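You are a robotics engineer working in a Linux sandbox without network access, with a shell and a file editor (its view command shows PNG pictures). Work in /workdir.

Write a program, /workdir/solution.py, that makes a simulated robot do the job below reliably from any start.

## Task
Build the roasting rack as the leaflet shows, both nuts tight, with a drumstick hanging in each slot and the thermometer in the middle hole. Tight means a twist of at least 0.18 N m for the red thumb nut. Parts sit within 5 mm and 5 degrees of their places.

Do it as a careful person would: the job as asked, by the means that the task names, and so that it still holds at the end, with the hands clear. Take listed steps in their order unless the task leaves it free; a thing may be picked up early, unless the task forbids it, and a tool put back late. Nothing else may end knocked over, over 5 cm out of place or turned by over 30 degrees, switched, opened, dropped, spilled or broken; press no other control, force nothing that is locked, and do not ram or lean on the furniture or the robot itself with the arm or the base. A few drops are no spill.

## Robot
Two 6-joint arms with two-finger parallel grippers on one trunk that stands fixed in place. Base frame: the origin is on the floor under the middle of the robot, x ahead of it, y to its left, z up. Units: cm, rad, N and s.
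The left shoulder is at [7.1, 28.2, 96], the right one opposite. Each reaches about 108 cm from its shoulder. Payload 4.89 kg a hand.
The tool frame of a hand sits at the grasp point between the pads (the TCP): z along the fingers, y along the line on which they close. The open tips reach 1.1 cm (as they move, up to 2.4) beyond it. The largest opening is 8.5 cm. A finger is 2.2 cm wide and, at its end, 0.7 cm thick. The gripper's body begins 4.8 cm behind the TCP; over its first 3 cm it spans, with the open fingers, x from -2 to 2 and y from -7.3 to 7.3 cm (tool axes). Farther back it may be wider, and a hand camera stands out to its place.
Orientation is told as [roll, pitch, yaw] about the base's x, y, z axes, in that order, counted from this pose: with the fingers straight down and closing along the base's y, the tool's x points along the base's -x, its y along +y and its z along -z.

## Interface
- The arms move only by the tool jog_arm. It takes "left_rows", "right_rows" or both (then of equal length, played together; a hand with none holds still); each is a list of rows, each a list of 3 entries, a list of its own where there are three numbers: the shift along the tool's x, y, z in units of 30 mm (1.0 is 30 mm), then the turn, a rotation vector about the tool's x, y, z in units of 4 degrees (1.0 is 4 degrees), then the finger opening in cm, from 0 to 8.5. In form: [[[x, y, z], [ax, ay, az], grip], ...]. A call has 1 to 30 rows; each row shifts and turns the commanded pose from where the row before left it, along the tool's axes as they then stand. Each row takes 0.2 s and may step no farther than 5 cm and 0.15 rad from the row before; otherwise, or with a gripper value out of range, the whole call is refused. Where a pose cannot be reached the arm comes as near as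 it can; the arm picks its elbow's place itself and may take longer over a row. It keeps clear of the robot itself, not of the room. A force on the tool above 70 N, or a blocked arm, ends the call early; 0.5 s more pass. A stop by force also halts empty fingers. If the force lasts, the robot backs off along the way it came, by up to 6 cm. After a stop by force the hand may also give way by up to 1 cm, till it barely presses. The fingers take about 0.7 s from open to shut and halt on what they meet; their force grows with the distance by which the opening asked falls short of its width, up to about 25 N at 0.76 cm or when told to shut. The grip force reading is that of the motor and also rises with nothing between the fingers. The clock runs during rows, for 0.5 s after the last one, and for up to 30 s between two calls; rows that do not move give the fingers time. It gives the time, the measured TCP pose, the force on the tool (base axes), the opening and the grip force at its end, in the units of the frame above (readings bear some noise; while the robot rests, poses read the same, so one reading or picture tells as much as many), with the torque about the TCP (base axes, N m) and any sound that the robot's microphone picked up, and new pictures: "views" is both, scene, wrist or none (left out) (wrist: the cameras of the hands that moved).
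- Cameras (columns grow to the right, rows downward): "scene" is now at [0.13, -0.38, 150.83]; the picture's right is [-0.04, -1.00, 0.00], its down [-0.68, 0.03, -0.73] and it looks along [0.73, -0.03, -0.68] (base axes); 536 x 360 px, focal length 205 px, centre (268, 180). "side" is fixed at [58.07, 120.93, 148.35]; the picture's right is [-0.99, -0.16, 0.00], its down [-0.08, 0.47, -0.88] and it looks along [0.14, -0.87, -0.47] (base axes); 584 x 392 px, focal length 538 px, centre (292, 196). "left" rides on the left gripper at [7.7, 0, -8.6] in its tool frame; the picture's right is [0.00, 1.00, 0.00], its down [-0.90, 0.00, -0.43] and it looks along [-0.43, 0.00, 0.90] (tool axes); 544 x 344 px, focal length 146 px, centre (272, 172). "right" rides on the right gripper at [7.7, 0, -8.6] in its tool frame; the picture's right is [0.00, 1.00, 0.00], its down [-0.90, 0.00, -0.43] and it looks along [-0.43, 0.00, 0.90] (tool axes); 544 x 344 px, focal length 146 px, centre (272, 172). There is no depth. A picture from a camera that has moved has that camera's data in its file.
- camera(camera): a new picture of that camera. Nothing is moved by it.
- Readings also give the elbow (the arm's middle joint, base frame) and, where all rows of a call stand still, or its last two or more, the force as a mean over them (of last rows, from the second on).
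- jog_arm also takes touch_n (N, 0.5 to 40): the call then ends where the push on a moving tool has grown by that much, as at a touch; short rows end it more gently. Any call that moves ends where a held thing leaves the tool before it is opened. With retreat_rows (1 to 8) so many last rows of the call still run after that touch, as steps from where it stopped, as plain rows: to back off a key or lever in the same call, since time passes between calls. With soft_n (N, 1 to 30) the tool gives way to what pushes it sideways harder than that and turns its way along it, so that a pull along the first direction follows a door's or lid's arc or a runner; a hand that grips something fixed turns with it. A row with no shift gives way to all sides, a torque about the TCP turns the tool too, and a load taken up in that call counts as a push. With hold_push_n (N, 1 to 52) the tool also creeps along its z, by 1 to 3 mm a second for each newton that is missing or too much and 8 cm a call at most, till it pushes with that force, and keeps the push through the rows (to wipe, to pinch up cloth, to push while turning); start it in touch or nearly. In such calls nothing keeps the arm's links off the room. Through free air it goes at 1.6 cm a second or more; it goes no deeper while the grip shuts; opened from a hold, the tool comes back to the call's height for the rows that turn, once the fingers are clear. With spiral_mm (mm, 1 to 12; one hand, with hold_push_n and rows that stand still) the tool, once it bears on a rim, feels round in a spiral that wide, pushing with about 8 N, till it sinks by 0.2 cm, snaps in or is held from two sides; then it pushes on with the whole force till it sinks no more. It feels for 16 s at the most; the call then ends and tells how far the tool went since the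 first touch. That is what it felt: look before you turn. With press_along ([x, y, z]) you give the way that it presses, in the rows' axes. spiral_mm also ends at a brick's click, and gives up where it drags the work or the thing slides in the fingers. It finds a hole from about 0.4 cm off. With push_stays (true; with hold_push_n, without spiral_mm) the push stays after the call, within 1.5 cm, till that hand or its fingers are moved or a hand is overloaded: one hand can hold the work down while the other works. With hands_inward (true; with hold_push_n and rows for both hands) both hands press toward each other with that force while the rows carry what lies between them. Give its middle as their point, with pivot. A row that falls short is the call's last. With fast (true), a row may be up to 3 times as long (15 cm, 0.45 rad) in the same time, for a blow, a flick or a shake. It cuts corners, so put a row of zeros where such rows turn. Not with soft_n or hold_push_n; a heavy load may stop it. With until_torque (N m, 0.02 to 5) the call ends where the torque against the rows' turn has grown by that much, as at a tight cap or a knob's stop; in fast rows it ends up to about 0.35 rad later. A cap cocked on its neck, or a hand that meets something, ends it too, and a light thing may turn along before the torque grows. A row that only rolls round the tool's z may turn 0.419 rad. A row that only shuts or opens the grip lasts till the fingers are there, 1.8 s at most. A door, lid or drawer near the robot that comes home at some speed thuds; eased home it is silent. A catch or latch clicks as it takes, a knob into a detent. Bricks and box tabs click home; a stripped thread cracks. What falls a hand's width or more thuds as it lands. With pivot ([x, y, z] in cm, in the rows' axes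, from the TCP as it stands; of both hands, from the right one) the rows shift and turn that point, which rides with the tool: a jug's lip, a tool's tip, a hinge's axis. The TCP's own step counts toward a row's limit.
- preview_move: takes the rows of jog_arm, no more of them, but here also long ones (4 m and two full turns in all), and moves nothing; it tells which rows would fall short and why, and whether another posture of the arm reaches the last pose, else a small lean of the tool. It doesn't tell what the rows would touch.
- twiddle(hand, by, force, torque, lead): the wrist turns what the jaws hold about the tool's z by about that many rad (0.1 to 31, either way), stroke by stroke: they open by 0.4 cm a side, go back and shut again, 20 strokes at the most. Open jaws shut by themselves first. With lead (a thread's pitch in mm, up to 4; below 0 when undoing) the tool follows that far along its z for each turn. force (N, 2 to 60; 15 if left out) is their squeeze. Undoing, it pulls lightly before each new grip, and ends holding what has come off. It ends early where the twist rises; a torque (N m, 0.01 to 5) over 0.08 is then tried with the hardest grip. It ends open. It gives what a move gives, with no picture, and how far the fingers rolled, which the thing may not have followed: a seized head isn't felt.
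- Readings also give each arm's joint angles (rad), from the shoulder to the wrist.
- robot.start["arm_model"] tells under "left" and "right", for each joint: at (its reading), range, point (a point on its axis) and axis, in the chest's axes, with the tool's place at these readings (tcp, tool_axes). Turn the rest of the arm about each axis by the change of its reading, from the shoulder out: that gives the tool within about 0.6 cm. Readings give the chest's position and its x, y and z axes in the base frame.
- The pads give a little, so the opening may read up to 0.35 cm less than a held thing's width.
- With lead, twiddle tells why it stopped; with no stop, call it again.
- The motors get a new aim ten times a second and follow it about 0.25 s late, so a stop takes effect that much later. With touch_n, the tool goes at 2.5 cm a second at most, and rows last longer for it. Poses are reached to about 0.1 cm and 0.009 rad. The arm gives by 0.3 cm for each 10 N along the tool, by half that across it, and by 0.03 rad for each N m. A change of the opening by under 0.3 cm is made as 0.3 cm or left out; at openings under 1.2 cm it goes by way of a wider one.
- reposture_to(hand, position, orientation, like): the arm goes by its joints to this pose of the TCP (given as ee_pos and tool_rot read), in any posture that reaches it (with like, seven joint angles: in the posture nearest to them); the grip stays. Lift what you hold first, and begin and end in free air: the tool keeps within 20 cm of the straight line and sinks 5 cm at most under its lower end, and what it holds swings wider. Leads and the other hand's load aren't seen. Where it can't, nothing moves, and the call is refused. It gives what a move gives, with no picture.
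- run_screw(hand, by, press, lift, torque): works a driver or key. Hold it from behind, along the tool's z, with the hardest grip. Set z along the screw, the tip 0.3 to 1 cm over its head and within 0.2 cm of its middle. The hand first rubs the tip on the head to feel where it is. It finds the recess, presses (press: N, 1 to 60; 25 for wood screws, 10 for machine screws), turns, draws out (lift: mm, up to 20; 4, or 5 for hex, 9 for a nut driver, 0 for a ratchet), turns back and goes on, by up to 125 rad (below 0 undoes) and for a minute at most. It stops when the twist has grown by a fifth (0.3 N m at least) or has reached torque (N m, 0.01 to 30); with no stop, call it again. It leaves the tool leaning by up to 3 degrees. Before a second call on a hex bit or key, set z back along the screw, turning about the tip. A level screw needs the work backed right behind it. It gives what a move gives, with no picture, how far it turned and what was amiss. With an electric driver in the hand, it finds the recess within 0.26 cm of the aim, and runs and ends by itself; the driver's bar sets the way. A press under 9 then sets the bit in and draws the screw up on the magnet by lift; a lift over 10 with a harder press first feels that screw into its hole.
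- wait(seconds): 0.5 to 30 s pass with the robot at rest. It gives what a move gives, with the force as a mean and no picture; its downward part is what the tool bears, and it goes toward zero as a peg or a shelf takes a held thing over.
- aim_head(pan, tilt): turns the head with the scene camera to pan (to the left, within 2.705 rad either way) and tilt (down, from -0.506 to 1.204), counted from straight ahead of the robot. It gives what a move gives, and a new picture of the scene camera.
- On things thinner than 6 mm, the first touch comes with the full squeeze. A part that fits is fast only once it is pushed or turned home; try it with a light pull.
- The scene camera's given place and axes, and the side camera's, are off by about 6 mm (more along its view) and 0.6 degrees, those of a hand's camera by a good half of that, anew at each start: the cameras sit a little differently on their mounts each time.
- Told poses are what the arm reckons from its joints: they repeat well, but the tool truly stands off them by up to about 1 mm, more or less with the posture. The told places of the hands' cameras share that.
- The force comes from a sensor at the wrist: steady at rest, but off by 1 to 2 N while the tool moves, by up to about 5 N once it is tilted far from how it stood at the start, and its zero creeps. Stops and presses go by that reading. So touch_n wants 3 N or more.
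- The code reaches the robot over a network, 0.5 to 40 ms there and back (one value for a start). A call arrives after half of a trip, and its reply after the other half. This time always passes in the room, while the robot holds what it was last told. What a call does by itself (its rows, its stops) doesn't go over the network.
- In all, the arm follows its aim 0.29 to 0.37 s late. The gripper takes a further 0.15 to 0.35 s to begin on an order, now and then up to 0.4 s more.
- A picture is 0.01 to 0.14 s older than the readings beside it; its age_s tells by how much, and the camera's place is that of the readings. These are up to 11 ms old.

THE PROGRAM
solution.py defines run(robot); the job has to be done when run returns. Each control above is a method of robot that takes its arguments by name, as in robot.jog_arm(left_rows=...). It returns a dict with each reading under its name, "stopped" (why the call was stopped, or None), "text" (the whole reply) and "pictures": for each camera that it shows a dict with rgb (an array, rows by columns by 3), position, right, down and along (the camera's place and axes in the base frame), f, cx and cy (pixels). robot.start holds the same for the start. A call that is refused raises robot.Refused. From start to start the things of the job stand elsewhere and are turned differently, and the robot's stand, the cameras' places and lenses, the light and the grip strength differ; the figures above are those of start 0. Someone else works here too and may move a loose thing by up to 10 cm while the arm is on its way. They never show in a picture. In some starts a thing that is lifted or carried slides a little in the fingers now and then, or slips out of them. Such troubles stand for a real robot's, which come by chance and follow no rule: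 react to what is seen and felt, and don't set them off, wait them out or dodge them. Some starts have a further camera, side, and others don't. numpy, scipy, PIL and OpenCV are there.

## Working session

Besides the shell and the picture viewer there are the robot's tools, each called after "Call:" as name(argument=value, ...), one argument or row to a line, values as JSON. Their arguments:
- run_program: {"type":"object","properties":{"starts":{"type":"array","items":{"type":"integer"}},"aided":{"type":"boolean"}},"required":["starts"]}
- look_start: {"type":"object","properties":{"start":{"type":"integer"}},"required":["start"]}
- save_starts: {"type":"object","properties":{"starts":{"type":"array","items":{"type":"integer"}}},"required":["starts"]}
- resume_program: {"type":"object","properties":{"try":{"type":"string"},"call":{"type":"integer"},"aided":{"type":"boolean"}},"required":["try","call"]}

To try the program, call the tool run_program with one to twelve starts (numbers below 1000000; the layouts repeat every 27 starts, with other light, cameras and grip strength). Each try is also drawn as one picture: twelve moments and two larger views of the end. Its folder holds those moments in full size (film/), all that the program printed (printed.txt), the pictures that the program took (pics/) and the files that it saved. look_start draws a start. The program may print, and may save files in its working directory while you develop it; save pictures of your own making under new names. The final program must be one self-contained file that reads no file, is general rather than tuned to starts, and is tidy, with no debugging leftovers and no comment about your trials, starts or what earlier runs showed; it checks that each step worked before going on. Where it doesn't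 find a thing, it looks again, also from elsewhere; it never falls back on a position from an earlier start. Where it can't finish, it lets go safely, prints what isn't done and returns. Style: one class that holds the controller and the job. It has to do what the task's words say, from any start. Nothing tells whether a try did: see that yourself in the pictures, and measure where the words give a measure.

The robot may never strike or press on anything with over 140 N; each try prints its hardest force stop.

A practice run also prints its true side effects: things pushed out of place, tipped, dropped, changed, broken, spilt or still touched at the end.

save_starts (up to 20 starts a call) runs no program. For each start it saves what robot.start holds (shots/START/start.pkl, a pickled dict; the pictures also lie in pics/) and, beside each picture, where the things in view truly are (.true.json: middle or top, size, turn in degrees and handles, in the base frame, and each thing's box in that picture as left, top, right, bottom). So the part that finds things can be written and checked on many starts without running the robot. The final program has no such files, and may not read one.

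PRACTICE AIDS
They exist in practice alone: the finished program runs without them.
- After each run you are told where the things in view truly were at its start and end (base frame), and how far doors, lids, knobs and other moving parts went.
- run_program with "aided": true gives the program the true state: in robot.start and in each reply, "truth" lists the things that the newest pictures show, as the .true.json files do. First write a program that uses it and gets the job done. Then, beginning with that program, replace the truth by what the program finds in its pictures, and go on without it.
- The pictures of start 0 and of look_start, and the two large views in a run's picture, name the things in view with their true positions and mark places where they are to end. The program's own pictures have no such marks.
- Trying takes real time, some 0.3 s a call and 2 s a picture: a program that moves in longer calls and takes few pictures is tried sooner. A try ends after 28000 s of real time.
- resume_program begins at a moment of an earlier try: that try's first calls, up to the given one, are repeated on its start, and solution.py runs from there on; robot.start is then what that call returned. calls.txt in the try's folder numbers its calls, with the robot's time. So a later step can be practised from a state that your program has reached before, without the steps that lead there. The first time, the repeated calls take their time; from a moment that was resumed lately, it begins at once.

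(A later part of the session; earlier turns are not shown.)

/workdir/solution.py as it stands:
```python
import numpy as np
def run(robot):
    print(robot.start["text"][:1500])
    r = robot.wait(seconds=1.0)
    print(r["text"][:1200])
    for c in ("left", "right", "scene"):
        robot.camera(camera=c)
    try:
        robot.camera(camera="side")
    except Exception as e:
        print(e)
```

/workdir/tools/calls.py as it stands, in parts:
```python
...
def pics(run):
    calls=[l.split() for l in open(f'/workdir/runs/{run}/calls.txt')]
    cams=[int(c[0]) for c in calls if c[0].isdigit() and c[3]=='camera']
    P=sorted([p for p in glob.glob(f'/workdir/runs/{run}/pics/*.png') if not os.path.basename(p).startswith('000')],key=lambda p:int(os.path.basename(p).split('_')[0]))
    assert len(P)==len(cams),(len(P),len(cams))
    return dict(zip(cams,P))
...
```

Call:
resume_program(
  try="056_start257",
  call=379,
  aided=true,
)

```text
start 257: the program ran to its end; ended at 819 s after 5 calls; force stops 0; side effects: none; picture: runs/057_start257/film.png
truly, at the start (base frame, cm): rack post middle [75.5, 44.5, 84.6], turned -90.0 degrees; rack post middle [75.5, 37.5, 84.6], turned -90.0 degrees; slotted rail middle [102.0, 6.0, 77.0], turned -90.0 degrees; spiced drumstick middle [92.0, 46.0, 77.9], turned -90.0 degrees; spiced drumstick middle [92.0, 39.4, 77.9], turned -90.0 degrees; spiced drumstick middle [92.0, 32.8, 77.9], turned -90.0 degrees; spiced drumstick middle [92.0, -20.8, 77.9], turned -90.0 degrees; spiced drumstick middle [92.0, -27.4, 77.9], turned -90.0 degrees; spiced drumstick middle [92.0, -34.0, 77.9], turned -90.0 degrees; oven thermometer middle [75.5, -32.5, 80.1], turned -90.0 degrees; red thumb nut middle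 [71.0, -25.5, 76.2], turned -29.0 degrees; red thumb nut middle [70.4, 7.6, 76.2], turned -149.0 degrees; ribbed meat tray middle [92.0, 39.4, 76.3], turned -90.0 degrees
truly, at the end (base frame, cm): rack post middle [88.7, 26.2, 84.6], turned -89.0 degrees; rack post middle [89.0, -11.1, 84.6], turned -91.0 degrees; slotted rail middle [88.6, 7.4, 92.5], turned -90.0 degrees; spiced drumstick middle [92.0, 46.0, 77.9], turned -90.0 degrees; spiced drumstick middle [92.0, 39.4, 77.9], turned -90.0 degrees; spiced drumstick middle [92.0, 32.8, 77.9], turned -90.0 degrees; spiced drumstick middle [92.0, -20.8, 77.9], turned -90.0 degrees; spiced drumstick middle [92.0, -27.4, 77.9], turned -90.0 degrees; spiced drumstick middle [92.0, -34.0, 77.9], turned -90.0 degrees; oven thermometer middle [75.5, -32.5, 80.1], turned -90.0 degrees; red thumb nut middle [89.0, -11.1, 93.5], turned -42.0 degrees; red thumb nut middle [88.7, 26.2, 94.1], turned 103.0 degrees; ribbed meat tray middle [92.0, 39.4, 76.3], turned -90.0 degrees; drip pan middle [89.1, 7.5, 77.2], turned -90.0 degrees; white prep board middle [88.0, 6.0, 78.4], turned -90.0 degrees; rack leaflet middle [123.3, 8.9, 87.3], turned -96.0 degrees
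time: 817.7
left_ee_pos: [89.36, 23.96, 95.51]
left_tool_rot: [0.0, -0.028, -1.128]
left_wrist_force: [0.5, -0.2, 0.9]
left_torque: [0.04, 0.09, -0.01]
left_finger_gap: 0.0
left_grasp_force: 26.2
left_joint angles: [0.049, 0.953, 0.0, 0.644, 1.609, 1.546, -1.08]
left_elbow: [40.61, 39.6, 120.6]
right_ee_pos: [55.14, -44.96, 114.99]
right_tool_rot: [0.002, 0.0, 0.004]
right_wrist_force: [-0.1, 0.1, 0.7]
right_torque: [-0.03, 0.02, -0.01]
right_finger_gap: 2.01
right_grasp_force: 0.1
right_joint angles: [-0.337, -0.044, 0.0, 1.595, 1.55, 1.569, -0.34]
right_elbow: [4.5, -40.7, 138.51]
left joints allow a turn about the tool's z of: [1.92, -4.014]
chest position: [-0.01, -0.03, 95.98]
chest axes: [[1.0, 0.0001, 0.0], [-0.0001, 1.0, 0.0001], [0.0, -0.0001, 1.0]]
head pan, tilt: [0.044, 0.728]
stopped in row 14 (left hand): the held thing left the tool; the commanded pose is now the measured one
time: 819.2
left_ee_pos: [89.35, 23.94, 95.51]
left_tool_rot: [0.0, -0.028, -1.129]
left_wrist_force: [0.7, 0.0, 1.0]
left_mean force: [0.57, -0.11, 0.98]
left_torque: [0.01, 0.11, -0.01]
left_finger_gap: 0.0
left_grasp_force: 25.6
left_joint angles: [0.049, 0.953, 0.0, 0.642, 1.609, 1.546, -1.082]
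left_elbow: [40.61, 39.6, 120.6]
right_ee_pos: [55.13, -44.96, 115.0]
right_tool_rot: [0.002, 0.0, 0.004]
right_wrist_force: [0.0, 0.3, 0.6]
right_mean force: [-0.11, 0.17, 0.55]
right_torque: [-0.04, 0.02, 0.0]
right_finger_gap: 2.01
right_grasp_force: 0.1
right_joint angles: [-0.337, -0.044, 0.0, 1.595, 1.55, 1.569, -0.34]
right_elbow: [4.5, -40.7, 138.51]
chest position: [-0.01, -0.03, 95.98]
chest axes: [[1.0, 0.0, 0.0], [0.0, 1.0, 0.0], [0.0, 0.0, 1.0]]
head pan, tilt: [0.044, 0.728]
```

```bash
cd /workdir && cp backup/final_055.py solution.py && cat tools/replay.py && sed -n 640,700p runs/056_start257/calls.txt | cut -c1-150; python tools/calls.py 056_start257 654 700 3 0.8; cat src/e_handling.py
```

```text
"exec; Replay(run): serves the recorded pictures of a final-build run. .stock() replays take_stock, .views(calls)"
exec(open('/workdir/tools/off.py').read())
sys.path.insert(0,'/workdir/tools')
import json
from calls import pics
class Replay(RackBuilder):
    def __init__(s,run):
        r={'time':0}
        for h in SIDE: r.update({h+'_ee_pos':at(PARK[h]),h+'_tool_rot':[0,0,0],h+'_finger_gap':8.5,h+'_grasp_force':0,h+'_wrist_force':[0,0,0]})
        super().__init__(Record(start=r,Refused=KeyError,camera=s.serve)); s.P=pics(run); s.next=0
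    def call(s,*a,**k): pass
    def put(s,h,T): s.reading[h+'_ee_pos']=at(T); s.reading[h+'_tool_rot']=Rotation.from_matrix(T[:3,:3]@DOWNWARD).as_euler('xyz')
    def move(s,h,T,*a,**k): s.put(h,T)
    go=move
    def watch(s,*a): pass
    def serve(s,camera):
        s.at=min(c for c in s.P if c>=s.next); s.next=s.at+1; p=s.P[s.at]; j=json.load(open(p[:-4]+'.json')); assert camera in p,(camera,s.at,p)
        j['rgb']=s.raw=cv2.imread(p)[:,:,::-1].copy()
        if camera in SIDE: s.put(camera,frame(j['position'],Rotation.from_matrix(np.column_stack([j[k] for k in('right','down','along')])).as_matrix())@inv(CAMERA))
        return {'pictures':{camera:j}}
    def look(s,c): v=super().look(c); v.raw=s.raw; v.call=s.at; return v
    def views(s,a,b,gap=None):
        V=[]
        for c,p in s.P.items():
            if a<=c<=b:
                h=p.split('_')[-1][:-4]; s.next=c
                if gap is not None: s.reading[h+'_finger_gap']=gap
                V.append(s.look(h))
        return V
    def stock(s):
        import os; f='/tmp/stock_%s.pkl'%list(s.P.values())[0].split('/')[-3]
        if not os.path.exists(f):
            s.take_stock(); pickle.dump((s.mount,[dict(name=t.name,kind=t.kind,pose=t.pose,seated=t.seated) for t in s.things]),open(f,'wb'))
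        s.mount,T=pickle.load(open(f,'rb')); s.things=[]
        for t in T: s.things.append(thing(t['name'],t['kind'],t['pose'])); s.things[-1].seated=t['seated']
        s.pan,s.board=s.parts('pan')[0],s.parts('board')[0]
        for h in SIDE: s.put(h,PARK[h])
    def build_till(s,name,order=lambda p:p.pose[1,3]):
        for seat in s.seats():
            if name in seat.name: return seat
            p=min([p for p in s.parts(seat.kind) if not p.seated],key=order); p.pose=seat.final(); p.seated=True
640 1381.6 s jog_arm
641 1382.8 s jog_arm
642 1383.8 s wait
643 1385.4 s jog_arm
644 1387.0 s jog_arm
645 1388.0 s wait
646 1392.2 s jog_arm
647 1393.5 s jog_arm
648 1396.9 s jog_arm
649 1398.5 s jog_arm
650 1403.2 s jog_arm
651 1404.3 s wait
652 1404.3 s camera
653 1405.3 s wait
654 1405.3 s camera
655 1411.2 s jog_arm
656 1412.7 s jog_arm
657 1413.7 s wait
658 1413.7 s camera
659 1415.9 s jog_arm
660 1416.9 s wait
661 1417.0 s camera
662 1418.6 s jog_arm
663 1419.6 s wait
664 1419.6 s camera
665 1421.3 s jog_arm
666 1422.3 s wait
667 1422.3 s camera
668 1425.7 s jog_arm
669 1426.7 s wait
670 1426.7 s camera
671 1430.2 s jog_arm
672 1431.2 s wait
673 1431.2 s camera
674 1434.7 s jog_arm
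675 1435.7 s wait
676 1435.7 s camera
677 1438.3 s jog_arm
678 1439.3 s wait
679 1439.3 s camera
680 1444.4 s jog_arm
681 1451.6 s jog_arm
682 1455.8 s jog_arm
683 1456.8 s wait
684 1456.8 s camera
685 1461.2 s jog_arm
686 1462.2 s wait
687 1462.2 s camera
688 1468.4 s jog_arm
689 1469.4 s wait
690 1469.4 s camera
691 1478.3 s jog_arm
692 1479.3 s wait
693 1479.3 s camera
654 s/706_left.png [ 80.86  10.42 101.38] [ 0.76 -0.43 -0.49]
658 s/710_left.png [84.53 42.43 94.81] [ 0.3   0.2  -0.93]
661 s/713_left.png [ 58.95  44.05 108.45] [ 0.71  0.   -0.7 ]
664 s/716_left.png [ 70.63  56.1  107.78] [ 0.51  0.   -0.86]
667 s/720_left.png [ 73.79  41.42 108.63] [ 0.43 -0.   -0.9 ]
670 s/723_left.png [ 76.2   42.44 108.64] [-0.   -0.43 -0.9 ]
673 s/726_left.png [ 67.96  18.66 108.48] [ 0.44  0.   -0.9 ]
676 s/729_left.png [ 77.06  17.08 108.48] [ 0.    0.43 -0.9 ]
679 s/732_left.png [ 85.92  27.7  111.77] [ 0.13  0.22 -0.97]
684 s/737_left.png [75.93 45.94 86.11] [ 0.75  0.43 -0.49]
687 s/740_left.png [92.3  56.96 86.2 ] [ 0.43 -0.75 -0.5 ]
690 s/743_left.png [89.46 40.04 93.64] [ 0.01  0.35 -0.94]
693 s/746_left.png [84.61 36.48 94.86] [ 0.3  -0.2  -0.93]


def grasp(point, tilt, spin=0, depth=0.0, side=0.0):
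    """The tool's pose in a part's axes, with the point so deep and so far aside between the pads."""
    return frame(point, aim(tilt, 0, spin)) @ frame((-side * np.cos(np.radians(spin)), 0, -depth))


def lying(middle, height, pitch=0, step=15):
    """Poses of a part on its side, with the given point of its axis at this height."""
    return [frame(height * Z, turn(Z, a) @ turn(Y, 90 - pitch)) @ frame(-middle * Z) for a in range(0, 360, step)]


# How far a pose may be off before a look, along and about its axes.

FIXED = (0, 0, 0, 0, 0, 0)
LEVEL = (1, 1, 0, 0, 0, 2)
RESTING = (1, 1, 0.03, 0.3, 0.3, 5)
TURNED = (1, 1, 1, 0.3, 0.3, 12)
LOOSE = (1.5, 1.5, 1.5, 12, 12, 12)
STANDING = (0.04, 0.1, 0.02, 0.3, 0.3, 1)
LET_GO = (0.4, 0.4, 0.4, 3, 3, 2)
BUILT = {"socket": (0.3, 0.3, 0.03, 0, 0, 0), "post": (0.12, 0.12, 0, 0.4, 0.4, 0.5),
         "rail": (0.1, 0.1, 0.05, 0.1, 0.3, 0.3)}
MOUNT = (0.4, 0.4, 0.6, 0.4, 0.4, 0.4)

SEEN = 0.25                         # the least support of a thing that is there
MARGIN, ARM_MARGIN = 2.5, 6.0       # kept on the way, to things and between the arms
PARK = {hand: frame((55, 45 * side, 115), aim()) for hand, side in SIDE.items()}
SOFT_GRIP, LEAST_GRIP = 4.03, 3.94  # the openings between which a drumstick is held without harm
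ASKEW = 0.2                         # the slope of the jaws that meets a lying drumstick at its widest
TIGHT = 0.28                        # N m, with some to spare over what the nuts need

# How each kind of part is handled:
#   width, opening, release   its width in the jaws, and their opening to take it and to let it go
#   lift, repeat, middle      the lift that frees it, the angle by which it repeats about its z, its middle
#   in_hand                   its play between the pads, in the tool's axes
#   seen, seen_held           its least support where it lies, and in the hand
#   stands, hue               where the board holds it, or else the colour to seek it by
#   grasps, relays            those that serve to fit it, the best first, and those that only serve to move it
#   stowed, fallen, rests     its poses over the board: in the kit, after a fall, and when put aside

KINDS = {
    "post": Record(
        width=1.4, opening=3.8, release=3.0, lift=7.0, repeat=90, middle=8.8 * Z,
        in_hand=(0.5, 0.1, 0.5, 0.4, 3, 0.4), seen=SEEN, seen_held=SEEN / 2, stands=POST_HOLES, hue=None,
        grasps=[grasp(10.2 * Z, 55)] + [grasp(9.5 * Z, 55, spin, 2.5) for spin in (0, 180)],
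        relays=[grasp(z * Z, tilt, 0, 2.1) for z in (2, 5.5, 11, 14.5) for tilt in (70, 110)],
        stowed=[frame()], fallen=lying(8.8, 1.0, step=10), rests=lying(8.8, 0.7, step=90)),
    "rail": Record(
        width=4.24, opening=4.8, release=4.8, lift=3.0, repeat=360, middle=0 * Z,
        in_hand=(0.5, 0.1, 0.5, 0.4, 4, 0.4), seen=SEEN, seen_held=SEEN / 2, stands=[RAIL_REST], hue=None,
        grasps=[grasp((-3.05, y, 1.25), 40, 180) for y in (0, -5.64, 5.64)],
        relays=[], stowed=[frame()], fallen=[frame(2.5 * Z, turn(Z, a)) for a in range(-30, 31, 3)], rests=[]),
    "nut": Record(
        width=2.55, opening=4.4, release=3.8, lift=3.0, repeat=15, middle=0.8 * Z,
        in_hand=(0.2, 0.1, 0.3, 0.4, 1.2, 0.4), seen=0.18, seen_held=0.18, stands=None, hue=(-0.25, 0.25),
        grasps=[grasp(2.65 * Z, 0)],
        relays=[grasp(0.8 * Z, tilt, spin, 2.1, 0.35 * np.sign(90 - tilt))
                for tilt in (25, 45, 135, 155) for spin in (0, 180)] + [grasp(-0.9 * Z, 180)],
        stowed=[frame()] + lying(0.8, 1.3, step=30),
        fallen=[frame(NUT_HEIGHT * Z, turn(Y, 180))] + lying(0.8, 1.15, 35, step=30),
        rests=[frame(), frame(NUT_HEIGHT * Z, turn(Y, 180))] + lying(0.8, NUT_RADIUS, step=90)),
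    "drumstick": Record(
        width=4.2, opening=5.5, release=4.8, lift=4.0, repeat=6, middle=-1.5 * Z,
        in_hand=(0.5, 0.1, 0.5, 0.4, 5, 0.4), seen=0.18, seen_held=SEEN / 2, stands=None, hue=(0.13, 0.5),
        grasps=[grasp(-2.3 * Z, tilt, 0, 1.3) for tilt in (70, 76, 82)],
        relays=[grasp(-2.3 * Z, tilt, spin, 0.9) for tilt in (95, 115) for spin in (0, 180)],
        stowed=lying(0, 2.5, step=180), fallen=lying(-3, 2.4, -7), rests=lying(-3, 2.15, step=90)),
    "thermometer": Record(
        width=4.16, opening=6.0, release=5.0, lift=8.0, repeat=15, middle=0.65 * Z,
        in_hand=(0.5, 0.1, 0.5, 0.4, 3, 0.4), seen=SEEN, seen_held=SEEN / 2, stands=[PROBE_REST], hue=None,
        grasps=[grasp(0.2 * Z, 35, 0, 2.2, 1.0)],
        relays=[grasp(0.65 * Z, 125, spin, 2.2) for spin in (0, 180)],
        stowed=[frame()], fallen=[frame(DIAL_HEIGHT * Z, turn(Y, 180))] + lying(0, 2.1, 16),
        rests=lying(0, 2.1, 16, step=90)),
}
KIT = (("rail", 1), ("post", 2), ("thermometer", 1), ("drumstick", 6), ("nut", 2))


def thing(name, kind, pose):
    return Record(name=name, kind=kind, pose=pose, shape=OUTLINES.get(kind), play=FIXED, hinge=frame(),
                  blockers=None, support=0.0, grip=None, seated=False, lost=False, tried=[])


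def middle_of(part):
    return at(part.pose, KINDS[part.kind].middle if part.kind in KINDS else 0 * Z)


def fitted(kind, pose, views, play, blockers):
    """A thing of this kind, fitted to the views from this pose on."""
    item = thing(kind, kind, pose)
    item.play, item.blockers, item.hinge = play, blockers, inv(pose) @ frame(middle_of(item))
    fit([item], views)
    return item


def nearest(views, point):
    return sorted(views, key=lambda view: norm(at(view.pose) - point))[:6]


def has_colour(part, views, solids, share):
    """Whether at least this share of what shows round the middle of a part's body is of its colour."""
    points = at(part.pose, SOLIDS[part.kind][0, :3]) + 0.5 * np.vstack([np.eye(3), -np.eye(3)])
    votes = [coloured(view, project(view, points)[0], KINDS[part.kind].hue) & ~hidden(at(view.pose), points, solids)
             for view in nearest(views, points[0])]
    tinted, free = np.sum(votes, (0, 2))
    return tinted > share * free


def is_plausible(part, views, solids):
    """Whether a part could be where it seems: clear of other things, and of its own colour."""
    if clearance(np.r_[middle_of(part), 0][None], solids) < 0.3:
        return False
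    sunk_in = clearance(as_balls(placed(SOLIDS[part.kind], part.pose)), solids) < -0.7
    if sunk_in and lean(part.pose) > 30 and len(views) > 1:
        return False
    return not KINDS[part.kind].hue or has_colour(part, views, solids, 0.4)


def toppled_from(pose, spot):
    """A lying post's ends look much alike; its foot is the one nearer to where it stood."""
    reverse = pose @ frame(POST_SHOULDER * Z, turn(Y, 180))
    return min(pose, reverse, key=lambda pose: norm((at(pose) - spot)[:2]))


def variants(kind, poses):
    """All poses that look the same as these, by the part's symmetry."""
    spins = [frame(axes=turn(Z, a)) for a in range(0, 360, KINDS[kind].repeat)]
    return np.array([pose @ spin for pose in poses for spin in spins])


def matched(part, pose):
    """That variant of the pose which is nearest to the part's own."""
    return min(variants(part.kind, [pose]), key=lambda variant: apart(variant, part.pose))


def apart(a, b):
    """A measure of the way between two poses, in cm."""
    return norm(at(a) - at(b)) + 12 * norm(swing(a, b))


def backed(pose, distance):
    return pose @ frame(-distance * Z)


def straight(hand, start, end, step, angle=0.12):
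    """The straight way for this hand, turning the long way round where the wrist's stop demands it."""
    poses = between(start, end, step, angle)
    rolls = posture(hand, np.concatenate([start[None], poses]))[1]
    windings = int(round((rolls[-1] - np.unwrap(rolls)[-1]) / (2 * np.pi)))
    return between(start, end, step, angle, windings) if windings else poses
```

View /workdir/v/a.png

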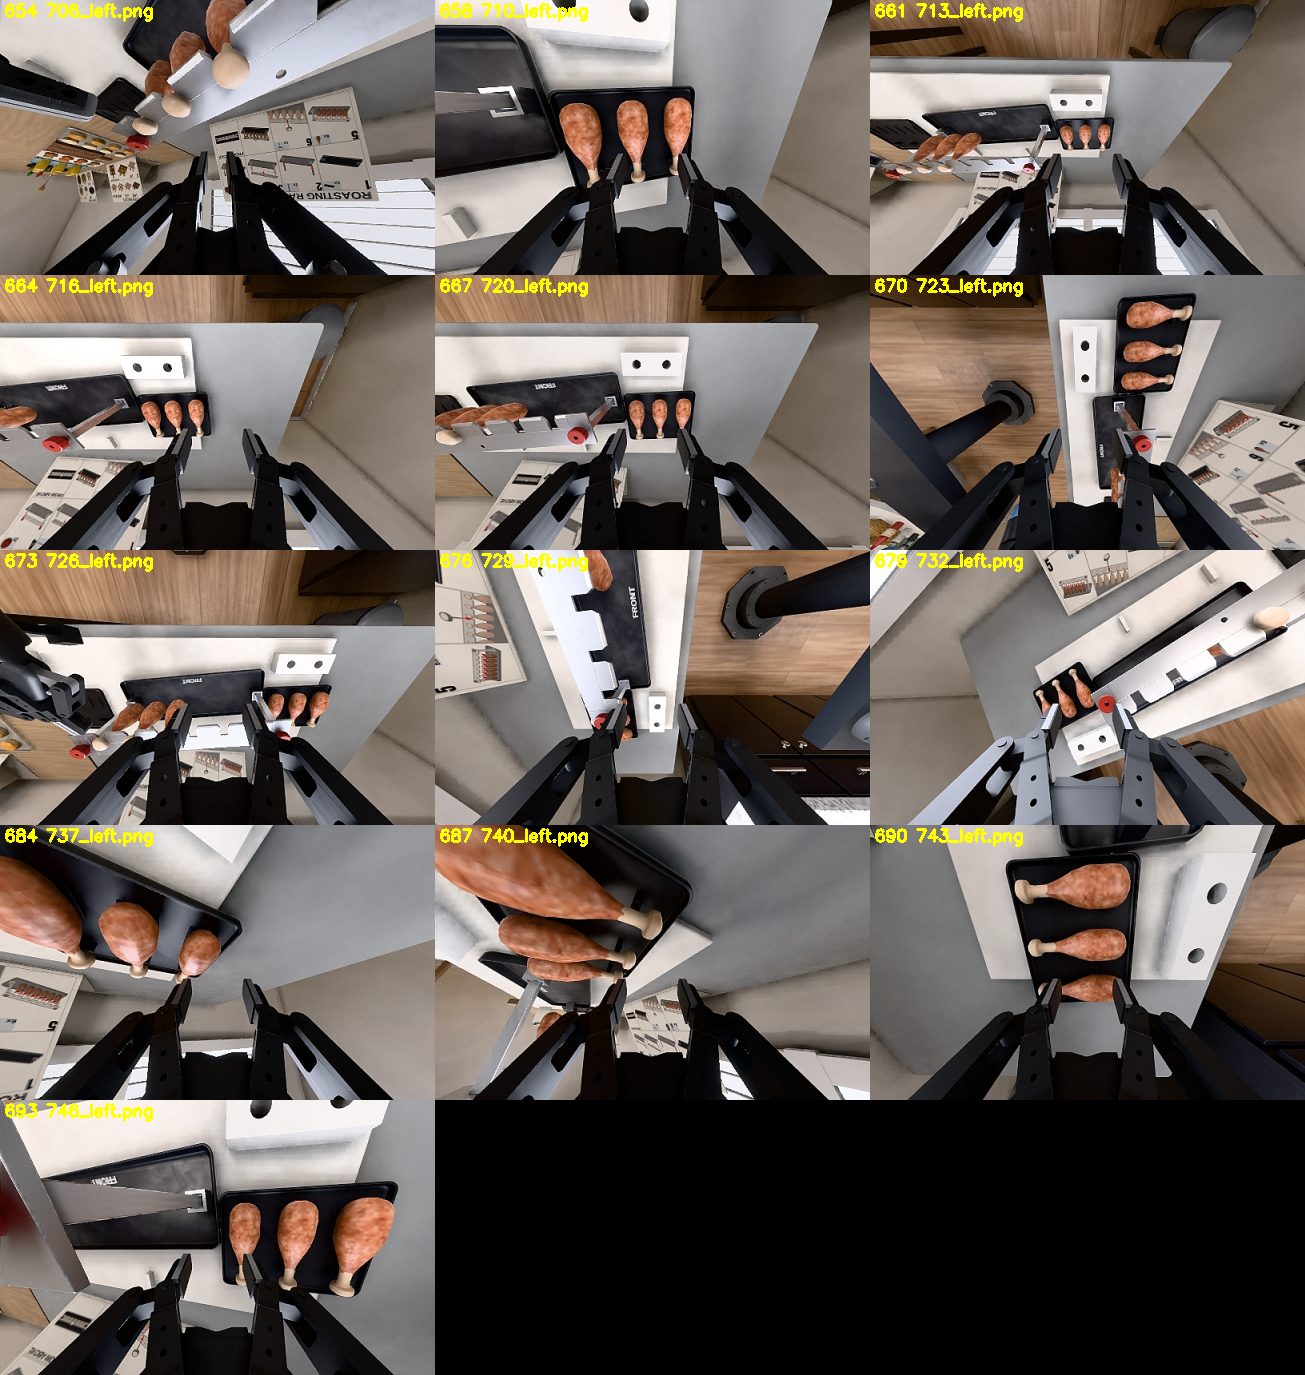

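```bash
cd /workdir; sed -n 440,505p runs/056_start257/calls.txt | cut -c1-150 | paste - - - ; python tools/calls.py 056_start257 440 505 3 0.8
```

```text
440 909.6 s wait	441 909.6 s camera	442 912.2 s jog_arm
443 913.2 s wait	444 913.2 s camera	445 918.3 s jog_arm
446 945.8 s jog_arm	447 946.8 s wait	448 946.8 s camera
449 950.5 s jog_arm	450 951.5 s wait	451 951.5 s camera
452 957.6 s jog_arm	453 958.6 s wait	454 958.6 s camera
455 965.9 s jog_arm	456 966.9 s wait	457 966.9 s camera
458 968.6 s jog_arm	459 969.6 s wait	460 969.6 s camera
461 970.4 s jog_arm	462 972.2 s jog_arm	463 973.6 s jog_arm
464 974.6 s wait	465 976.2 s jog_arm	466 977.2 s jog_arm
467 982.9 s jog_arm	468 983.9 s wait	469 983.9 s camera
470 984.9 s wait	471 984.9 s camera	472 986.5 s jog_arm
473 987.5 s wait	474 987.5 s camera	475 988.5 s wait
476 988.5 s camera	477 993.8 s jog_arm	478 994.6 s jog_arm
479 997.0 s jog_arm	480 998.5 s wait	481 999.9 s jog_arm
482 1001.4 s wait	483 1002.8 s jog_arm	484 1004.3 s wait
485 1008.2 s jog_arm	486 1012.8 s jog_arm	487 1015.2 s jog_arm
488 1016.7 s wait	489 1018.5 s jog_arm	490 1020.0 s wait
491 1021.6 s jog_arm	492 1023.1 s wait	493 1025.2 s jog_arm
494 1026.2 s jog_arm	495 1027.0 s jog_arm	496 1027.8 s jog_arm
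497 1090.3 s twiddle	498 1152.1 s twiddle	499 1178.4 s twiddle
500 1179.8 s jog_arm	501 1180.8 s wait	502 1182.0 s jog_arm
503 1183.0 s wait	504 1183.0 s camera	505 1191.8 s jog_arm
441 s/486_left.png [ 77.32  17.2  108.61] [ 0.    0.43 -0.9 ]
444 s/489_left.png [ 86.12  27.77 111.71] [ 0.12  0.22 -0.97]
448 s/494_left.png [ 71.22  32.97 102.31] [ 0.75  0.44 -0.49]
451 s/497_left.png [ 87.49  16.89 102.35] [ 0.44  0.75 -0.49]
454 s/500_left.png [ 93.87  40.68 102.36] [ 0.   -0.87 -0.5 ]
457 s/503_left.png [ 77.05  30.22 111.01] [ 0.43  0.   -0.9 ]
460 s/506_left.png [ 77.1   30.22 107.96] [ 0.43  0.   -0.9 ]
469 s/515_left.png [ 77.2   29.44 106.32] [ 0.42  0.04 -0.9 ]
471 /517_right.png [ 70.26  12.15 100.79] [ 0.95  0.26 -0.16]
474 s/520_left.png [ 77.01  29.32 105.44] [ 0.43  0.04 -0.9 ]
476 /522_right.png [ 70.26  12.15 100.79] [ 0.95  0.26 -0.16]
504 s/553_left.png [ 87.75  36.93 106.91] [-0.17 -0.39 -0.9 ]
```

View /workdir/v/a.png

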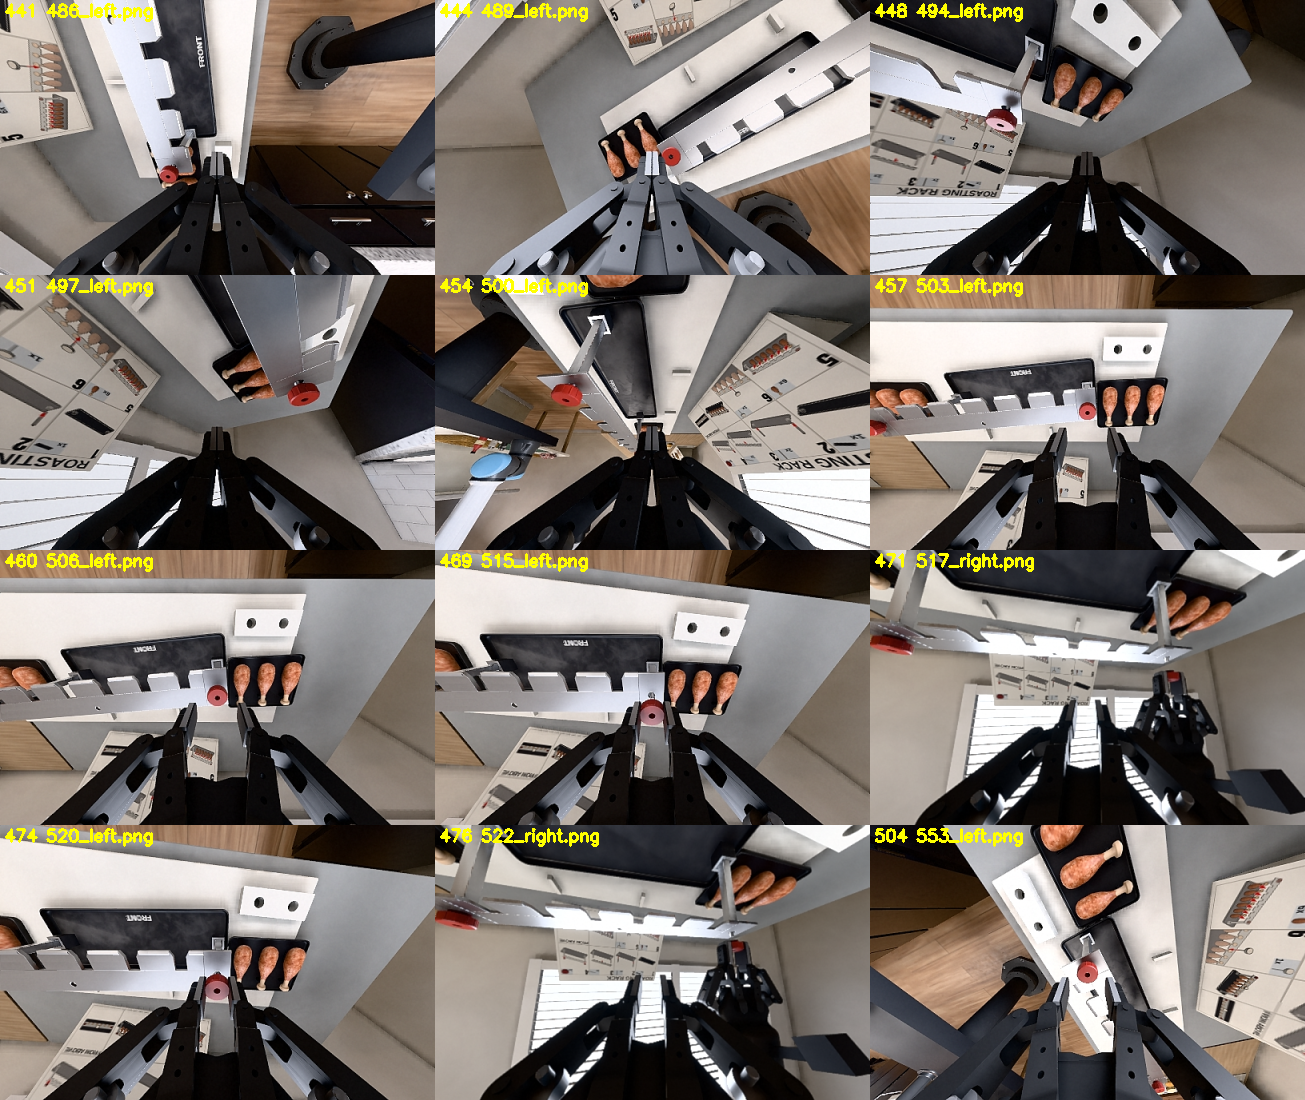

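```bash
cd /workdir && cat > /tmp/z.py <<'E'
import sys; sys.path.insert(0,'tools')
import cv2,numpy as np
from calls import pics
P=pics('056_start257'); ims=[]
for c in (254,259,362,367,469,474):
    im=cv2.imread(P[c])[160:260,222:322]; im=cv2.resize(im,None,fx=4,fy=4,interpolation=cv2.INTER_CUBIC); cv2.putText(im,str(c),(4,20),0,.7,(0,255,255),2); ims.append(im)
cv2.imwrite('v/a.png',np.vstack([np.hstack(ims[:3]),np.hstack(ims[3:])]))
E
python /tmp/z.py; cat tools/devtail.py; cat tools/resume.py; cat tools/build.py
```

```text
# ---- dev wrapper ----
import pickle, time, traceback, copy
np.set_printoptions(precision=2,suppress=True,linewidth=170)
TRUE={'post':('post',8.8),'rail':('rail',None),'nut':('nut',.8),'drumstick':('drum',0),'thermometer':('thermo',-2.75),'pan':('pan',None),'socket':('pan',None),'tray':('tray',None)}
DEV=Record(truth=[],log=[],out=[],views=[],job=None,t0=time.time(),depth=0)
def say(*a):
    DEV.out.append('%6.1f '%DEV.job.reading['time']+'  '*DEV.depth+' '.join(str(x) for x in a))
def centre_of(t):
    return at(t.pose,{'post':(0,0,8.8),'rail':(-.12,0,-.2),'nut':(0,0,.8),'thermometer':(0,0,-2.75),'pan':(.27,0,-1.8),'socket':(.27,-18.62*SIDE.get(t.name[:-7],0),-1.8),'tray':(0,0,.95)}.get(t.kind,(0,0,0)))
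def versus(t,truth=None):
    truth=DEV.truth if truth is None else truth
    c=centre_of(t); s='%s sup %.2f at %s lean %.1f'%(t.name,t.support,c,lean(t.pose))
    T=[u for u in truth if t.kind in TRUE and TRUE[t.kind][0] in u['name']]
    if T:
        u=min(T,key=lambda u:norm(u['centre']-c)); s+='/%s E%s'%(u['tilt'],c-u['centre'])
    return s
class Proxy:
    def __init__(s,r): s.r=r; s.start=r.start; s.Refused=r.Refused; s.n=0
    def __getattr__(s,k):
        def f(**a):
            r=getattr(s.r,k)(**a); s.n+=1
            if k=='twiddle': say('twiddle',r[a['hand']+'_ee_pos'],r['stopped'])
            elif k=='camera':
                new=r.get('truth') or []
                DEV.last=r['pictures'][a['camera']]; DEV.new=new
                DEV.truth=new+[u for u in DEV.truth if not any(u['name']==w['name'] and norm(np.subtract(u['centre'],w['centre']))<2.5 for w in new)]
            elif r['stopped'] and 'as much as was asked' not in r['stopped']: say('#%d'%s.n,k,'STOP',r['stopped'][:110])
            return r
        return f
_look=RackBuilder.look
def look(self,camera):
    v=_look(self,camera); v.id=len(DEV.views)
    DEV.views.append(dict(png=cv2.imencode('.png',DEV.last['rgb'])[1],free=np.packbits(v.free>0),shape=v.free.shape,f=v.f,centre=v.centre,pose=v.pose,other_arm=v.other_arm,camera=camera,truth=DEV.new,time=self.reading['time'],call=self.robot.n,told={k:x for k,x in DEV.last.items() if k!='rgb'},
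        tool=self.tool(camera) if camera in SIDE else None,gap=self.gap(camera) if camera in SIDE else None))
    return v
RackBuilder.look=look
_cal=RackBuilder.calibrate
def cal(self,hand,views):
    r=_cal(self,hand,views)
    for v in views: DEV.views[v.id]['pose']=v.pose
    return r
RackBuilder.calibrate=cal
def snap(t): return dict(name=t.name,kind=t.kind,pose=t.pose.copy(),shape=getattr(t.shape,'__name__',None),play=t.play,hinge=t.hinge,blockers=t.blockers,support=t.support)
_measure=RackBuilder.measure
def measure(self,views,*wanted,**kw):
    before=[w[0].pose.copy() for w in wanted]; r=_measure(self,views,*wanted,**kw)
    truth=[u for v in views for u in DEV.views[v.id]['truth']]
    for w,b in zip(wanted,before): say('M%d'%len(DEV.log),versus(w[0],truth),'mv %.2f'%norm(at(b)-at(w[0].pose)))
    DEV.log.append(dict(views=[v.id for v in views],before=before,after=[snap(w[0]) for w in wanted]))
    return r
RackBuilder.measure=measure
_search=RackBuilder.search
def search(self,kind,views,*a,**kw):
    t=time.time(); r=_search(self,kind,views,*a,**kw); truth=[u for v in views for u in DEV.views[v.id]['truth']]
    if kw.get('span')==1.5 or len(views)==1 and kind!='rail': return r
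    if kw.get('span')!=1 or not r: say('search',kind,'%.1fs'%(time.time()-t),len(r))
    for x in r: say('S%d'%len(DEV.log),versus(x,truth))
    DEV.log.append(dict(views=[v.id for v in views],before=[x.pose for x in r],after=[snap(x) for x in r]))
    return r
RackBuilder.search=search
_sf=RackBuilder.search_fallen
def sf(self,kind,views):
    t=time.time(); r=_sf(self,kind,views); truth=[u for v in views for u in DEV.views[v.id]['truth']]
    say('F%d fallen'%len(DEV.log),kind,'%.1fs'%(time.time()-t),len(r))
    for x in sorted(r,key=lambda x:-x.support)[:3]: say('  ',versus(x,truth))
    DEV.log.append(dict(views=[v.id for v in views],before=[x.pose for x in r],after=[snap(x) for x in r],fallen=kind,things=[dict(snap(t),lost=t.lost,seated=t.seated) for t in self.things],survey=[v.id for v in self.survey]))
    return r
RackBuilder.search_fallen=sf
def trace(name,show=lambda s,a,r:''):
    if not hasattr(RackBuilder,name): return
    f=getattr(RackBuilder,name)
    def g(self,*a,**k):
        say('#%d'%self.robot.n,name,*[x if isinstance(x,str) else x.name for x in a if isinstance(x,str) or hasattr(x,'name')]); DEV.depth+=1
        try: r=f(self,*a,**k)
        except (RuntimeError,LookupError) as e:
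            if not getattr(e,'told',0):
                name!='put_down' and say('!!!',e if type(e) in (RuntimeError,LookupError) else traceback.format_exc()); e.told=1; DEV.bad=getattr(DEV,'bad',0)+(name!='put_down')
                if DEV.bad>25: raise Exception('dev: too many troubles')
            raise
        finally: DEV.depth-=1
        t=show(self,a,r)
        if t: say('  ->',t)
        return r
    setattr(RackBuilder,name,g)
def hs(s,h): 
    r=s.reading; return 'p %s F %s T %s gap %s/%s'%(r[h+'_ee_pos'],r[h+'_wrist_force'],r[h+'_torque'],r[h+'_finger_gap'],r[h+'_grasp_force'])
def rv(T): return np.r_[T[:3,3],np.degrees(Rotation.from_matrix(T[:3,:3]).as_rotvec())]
trace('find_pan',lambda s,a,r:versus(s.pan))
trace('calibrate',lambda s,a,r:'%s views %d pan %s'%(rv(s.mount[a[0]]),len(a[1]),at(s.pan.pose)))
trace('feel',lambda s,a,r:'%s short %s %s'%(r,at(a[1])-at(s.tool(a[0])),hs(s,a[0])))
trace('tighten',lambda s,a,r:hs(s,a[0]))
trace('heft',lambda s,a,r:str(r))
_sj=RackBuilder.set_jaws
def sj(s,h,o):
    _sj(s,h,o)
    if 3.5<o<4.3 and o!=3.8: say('jaws %.2f gap %s/%s'%(o,s.gap(h),s.reading[h+'_grasp_force']))
RackBuilder.set_jaws=sj
_inst=RackBuilder.install
def inst(s,seat):
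    s.call('wait',seconds=.5); DEV.snaps[seat.name]=dict(call=s.robot.n,things=[dict(name=t.name,kind=t.kind,pose=t.pose.tolist(),seated=t.seated) for t in s.things],mount={h:m.tolist() for h,m in s.mount.items()},opening=dict(s.opening))
    return _inst(s,seat)
RackBuilder.install=inst; DEV.snaps={}
def peek(s,h,tag):
    s.robot.camera(camera=OTHER[h]); T=DEV.new or []; c=at(s.tool(h))
    d=min([u for u in T if 'drum' in u['name']],key=lambda u:abs(u['centre'][1]-c[1])+abs(u['centre'][2]-88),default=None); r=[u['centre'] for u in T if 'rail' in u['name']]
    if d and r: say('peek',tag,np.subtract(d['centre'],r[0]),'tilt',d['tilt'],'rail',r[0])
def peeked(name):
    f=getattr(RackBuilder,name)
    def g(s,h,*a,**k):
        p=s.held[h]; on=name=='nudge' or (p and p.kind=='drumstick' and lean(p.pose)<30)
        if on and name=='release': peek(s,h,'held')
        r=f(s,h,*a,**k)
        if on: peek(s,h,name)
        return r
    setattr(RackBuilder,name,g)
trace('close_on',lambda s,a,r:hs(s,a[0]))
for n in 'take_stock install take find_again put_down align release start_thread inspect find_rack nudge empty_hands'.split(): trace(n)
_ms=RackBuilder.make_up_slide
def ms(s,h,*a):
    r=_ms(s,h,*a)
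    if r: say('SLID grasp',at(inv(s.held[h].grip)))
    return r
RackBuilder.make_up_slide=ms
_lr=RackBuilder.look_round
def lr(s,p): DEV.round=_lr(s,p); DEV.before=p.pose.copy(); return DEV.round
RackBuilder.look_round=lr
def shown(s,a,r):
    DEV.log.append(dict(views=[v.id for v in DEV.round],before=[DEV.before],after=[dict(snap(a[0]),blockers=s.solids(a[0]))],identify=1))
    return 'I%d %s %s axis %s'%(len(DEV.log)-1,r,versus(a[0],[u for v in DEV.round for u in DEV.views[v.id]['truth']]),a[0].pose[:3,2])
trace('identify',shown)
def run(robot):
    DEV.job=job=RackBuilder(Proxy(robot))
    try: (globals().get('dev_main') or RackBuilder.build)(job)
    except Exception: DEV.out.append(traceback.format_exc()); print(traceback.format_exc()[-200:])
    pickle.dump(dict(snaps=DEV.snaps,views=DEV.views,log=DEV.log,things=[snap(t) for t in job.things],mount=job.mount),open('log.pkl','wb'))
    open('dev.txt','w').write('\n'.join(DEV.out)+'\n')
    print('real %.0f s, robot %.0f s, views %d'%(time.time()-DEV.t0,job.reading['time'],len(DEV.views)))
    for l in DEV.out:
        if 0: print(l[:140])
"resume.py RUN 'seat name' [last seat name]: builds a dev solution that goes on from that seat; prints the call number"
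import pickle,sys,subprocess
S=pickle.load(open('/workdir/runs/%s/log.pkl'%sys.argv[1],'rb'))['snaps']; name=[k for k in S if sys.argv[2] in k][0]; s=S[name]
open('/tmp/res.py','w').write('''
def dev_main(job):
    s=%r
    job.mount={h:np.array(m) for h,m in s['mount'].items()}; job.opening=s['opening']
    for t in s['things']:
        x=thing(t['name'],t['kind'],np.array(t['pose'])); x.seated=t['seated']; job.things.append(x)
    job.pan,job.board=job.parts('pan')[0],job.parts('board')[0]
    seats=job.seats
    def rest():
        on=False
        for seat in seats():
            on=on or seat.name==%r
            if on: yield seat
            if on and %r in seat.name: return
    job.seats=rest; job.take_stock=lambda:None; job.build()
'''%(s,name,(sys.argv[3:] or ['none'])[0]))
subprocess.run(['python','/workdir/tools/build.py','dev','/tmp/res.py']); print(name,'call',s['call'])
"build.py [dev|final] [extra dev file]: concatenates src into solution.py"
import glob,sys
src=''.join(open(f).read() for f in sorted(glob.glob('/workdir/src/[a-z]_*.py')))
open('/workdir/rack.py','w').write(src)
mode=sys.argv[1] if len(sys.argv)>1 else 'dev'
if mode=='dev':
    src+='\n\n'+open('/workdir/tools/devtail.py').read()
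    for f in sys.argv[2:]: src+='\n\n'+open(f).read()
open('/workdir/solution.py','w').write(src)
print(mode,len(src.splitlines()),'lines')
```

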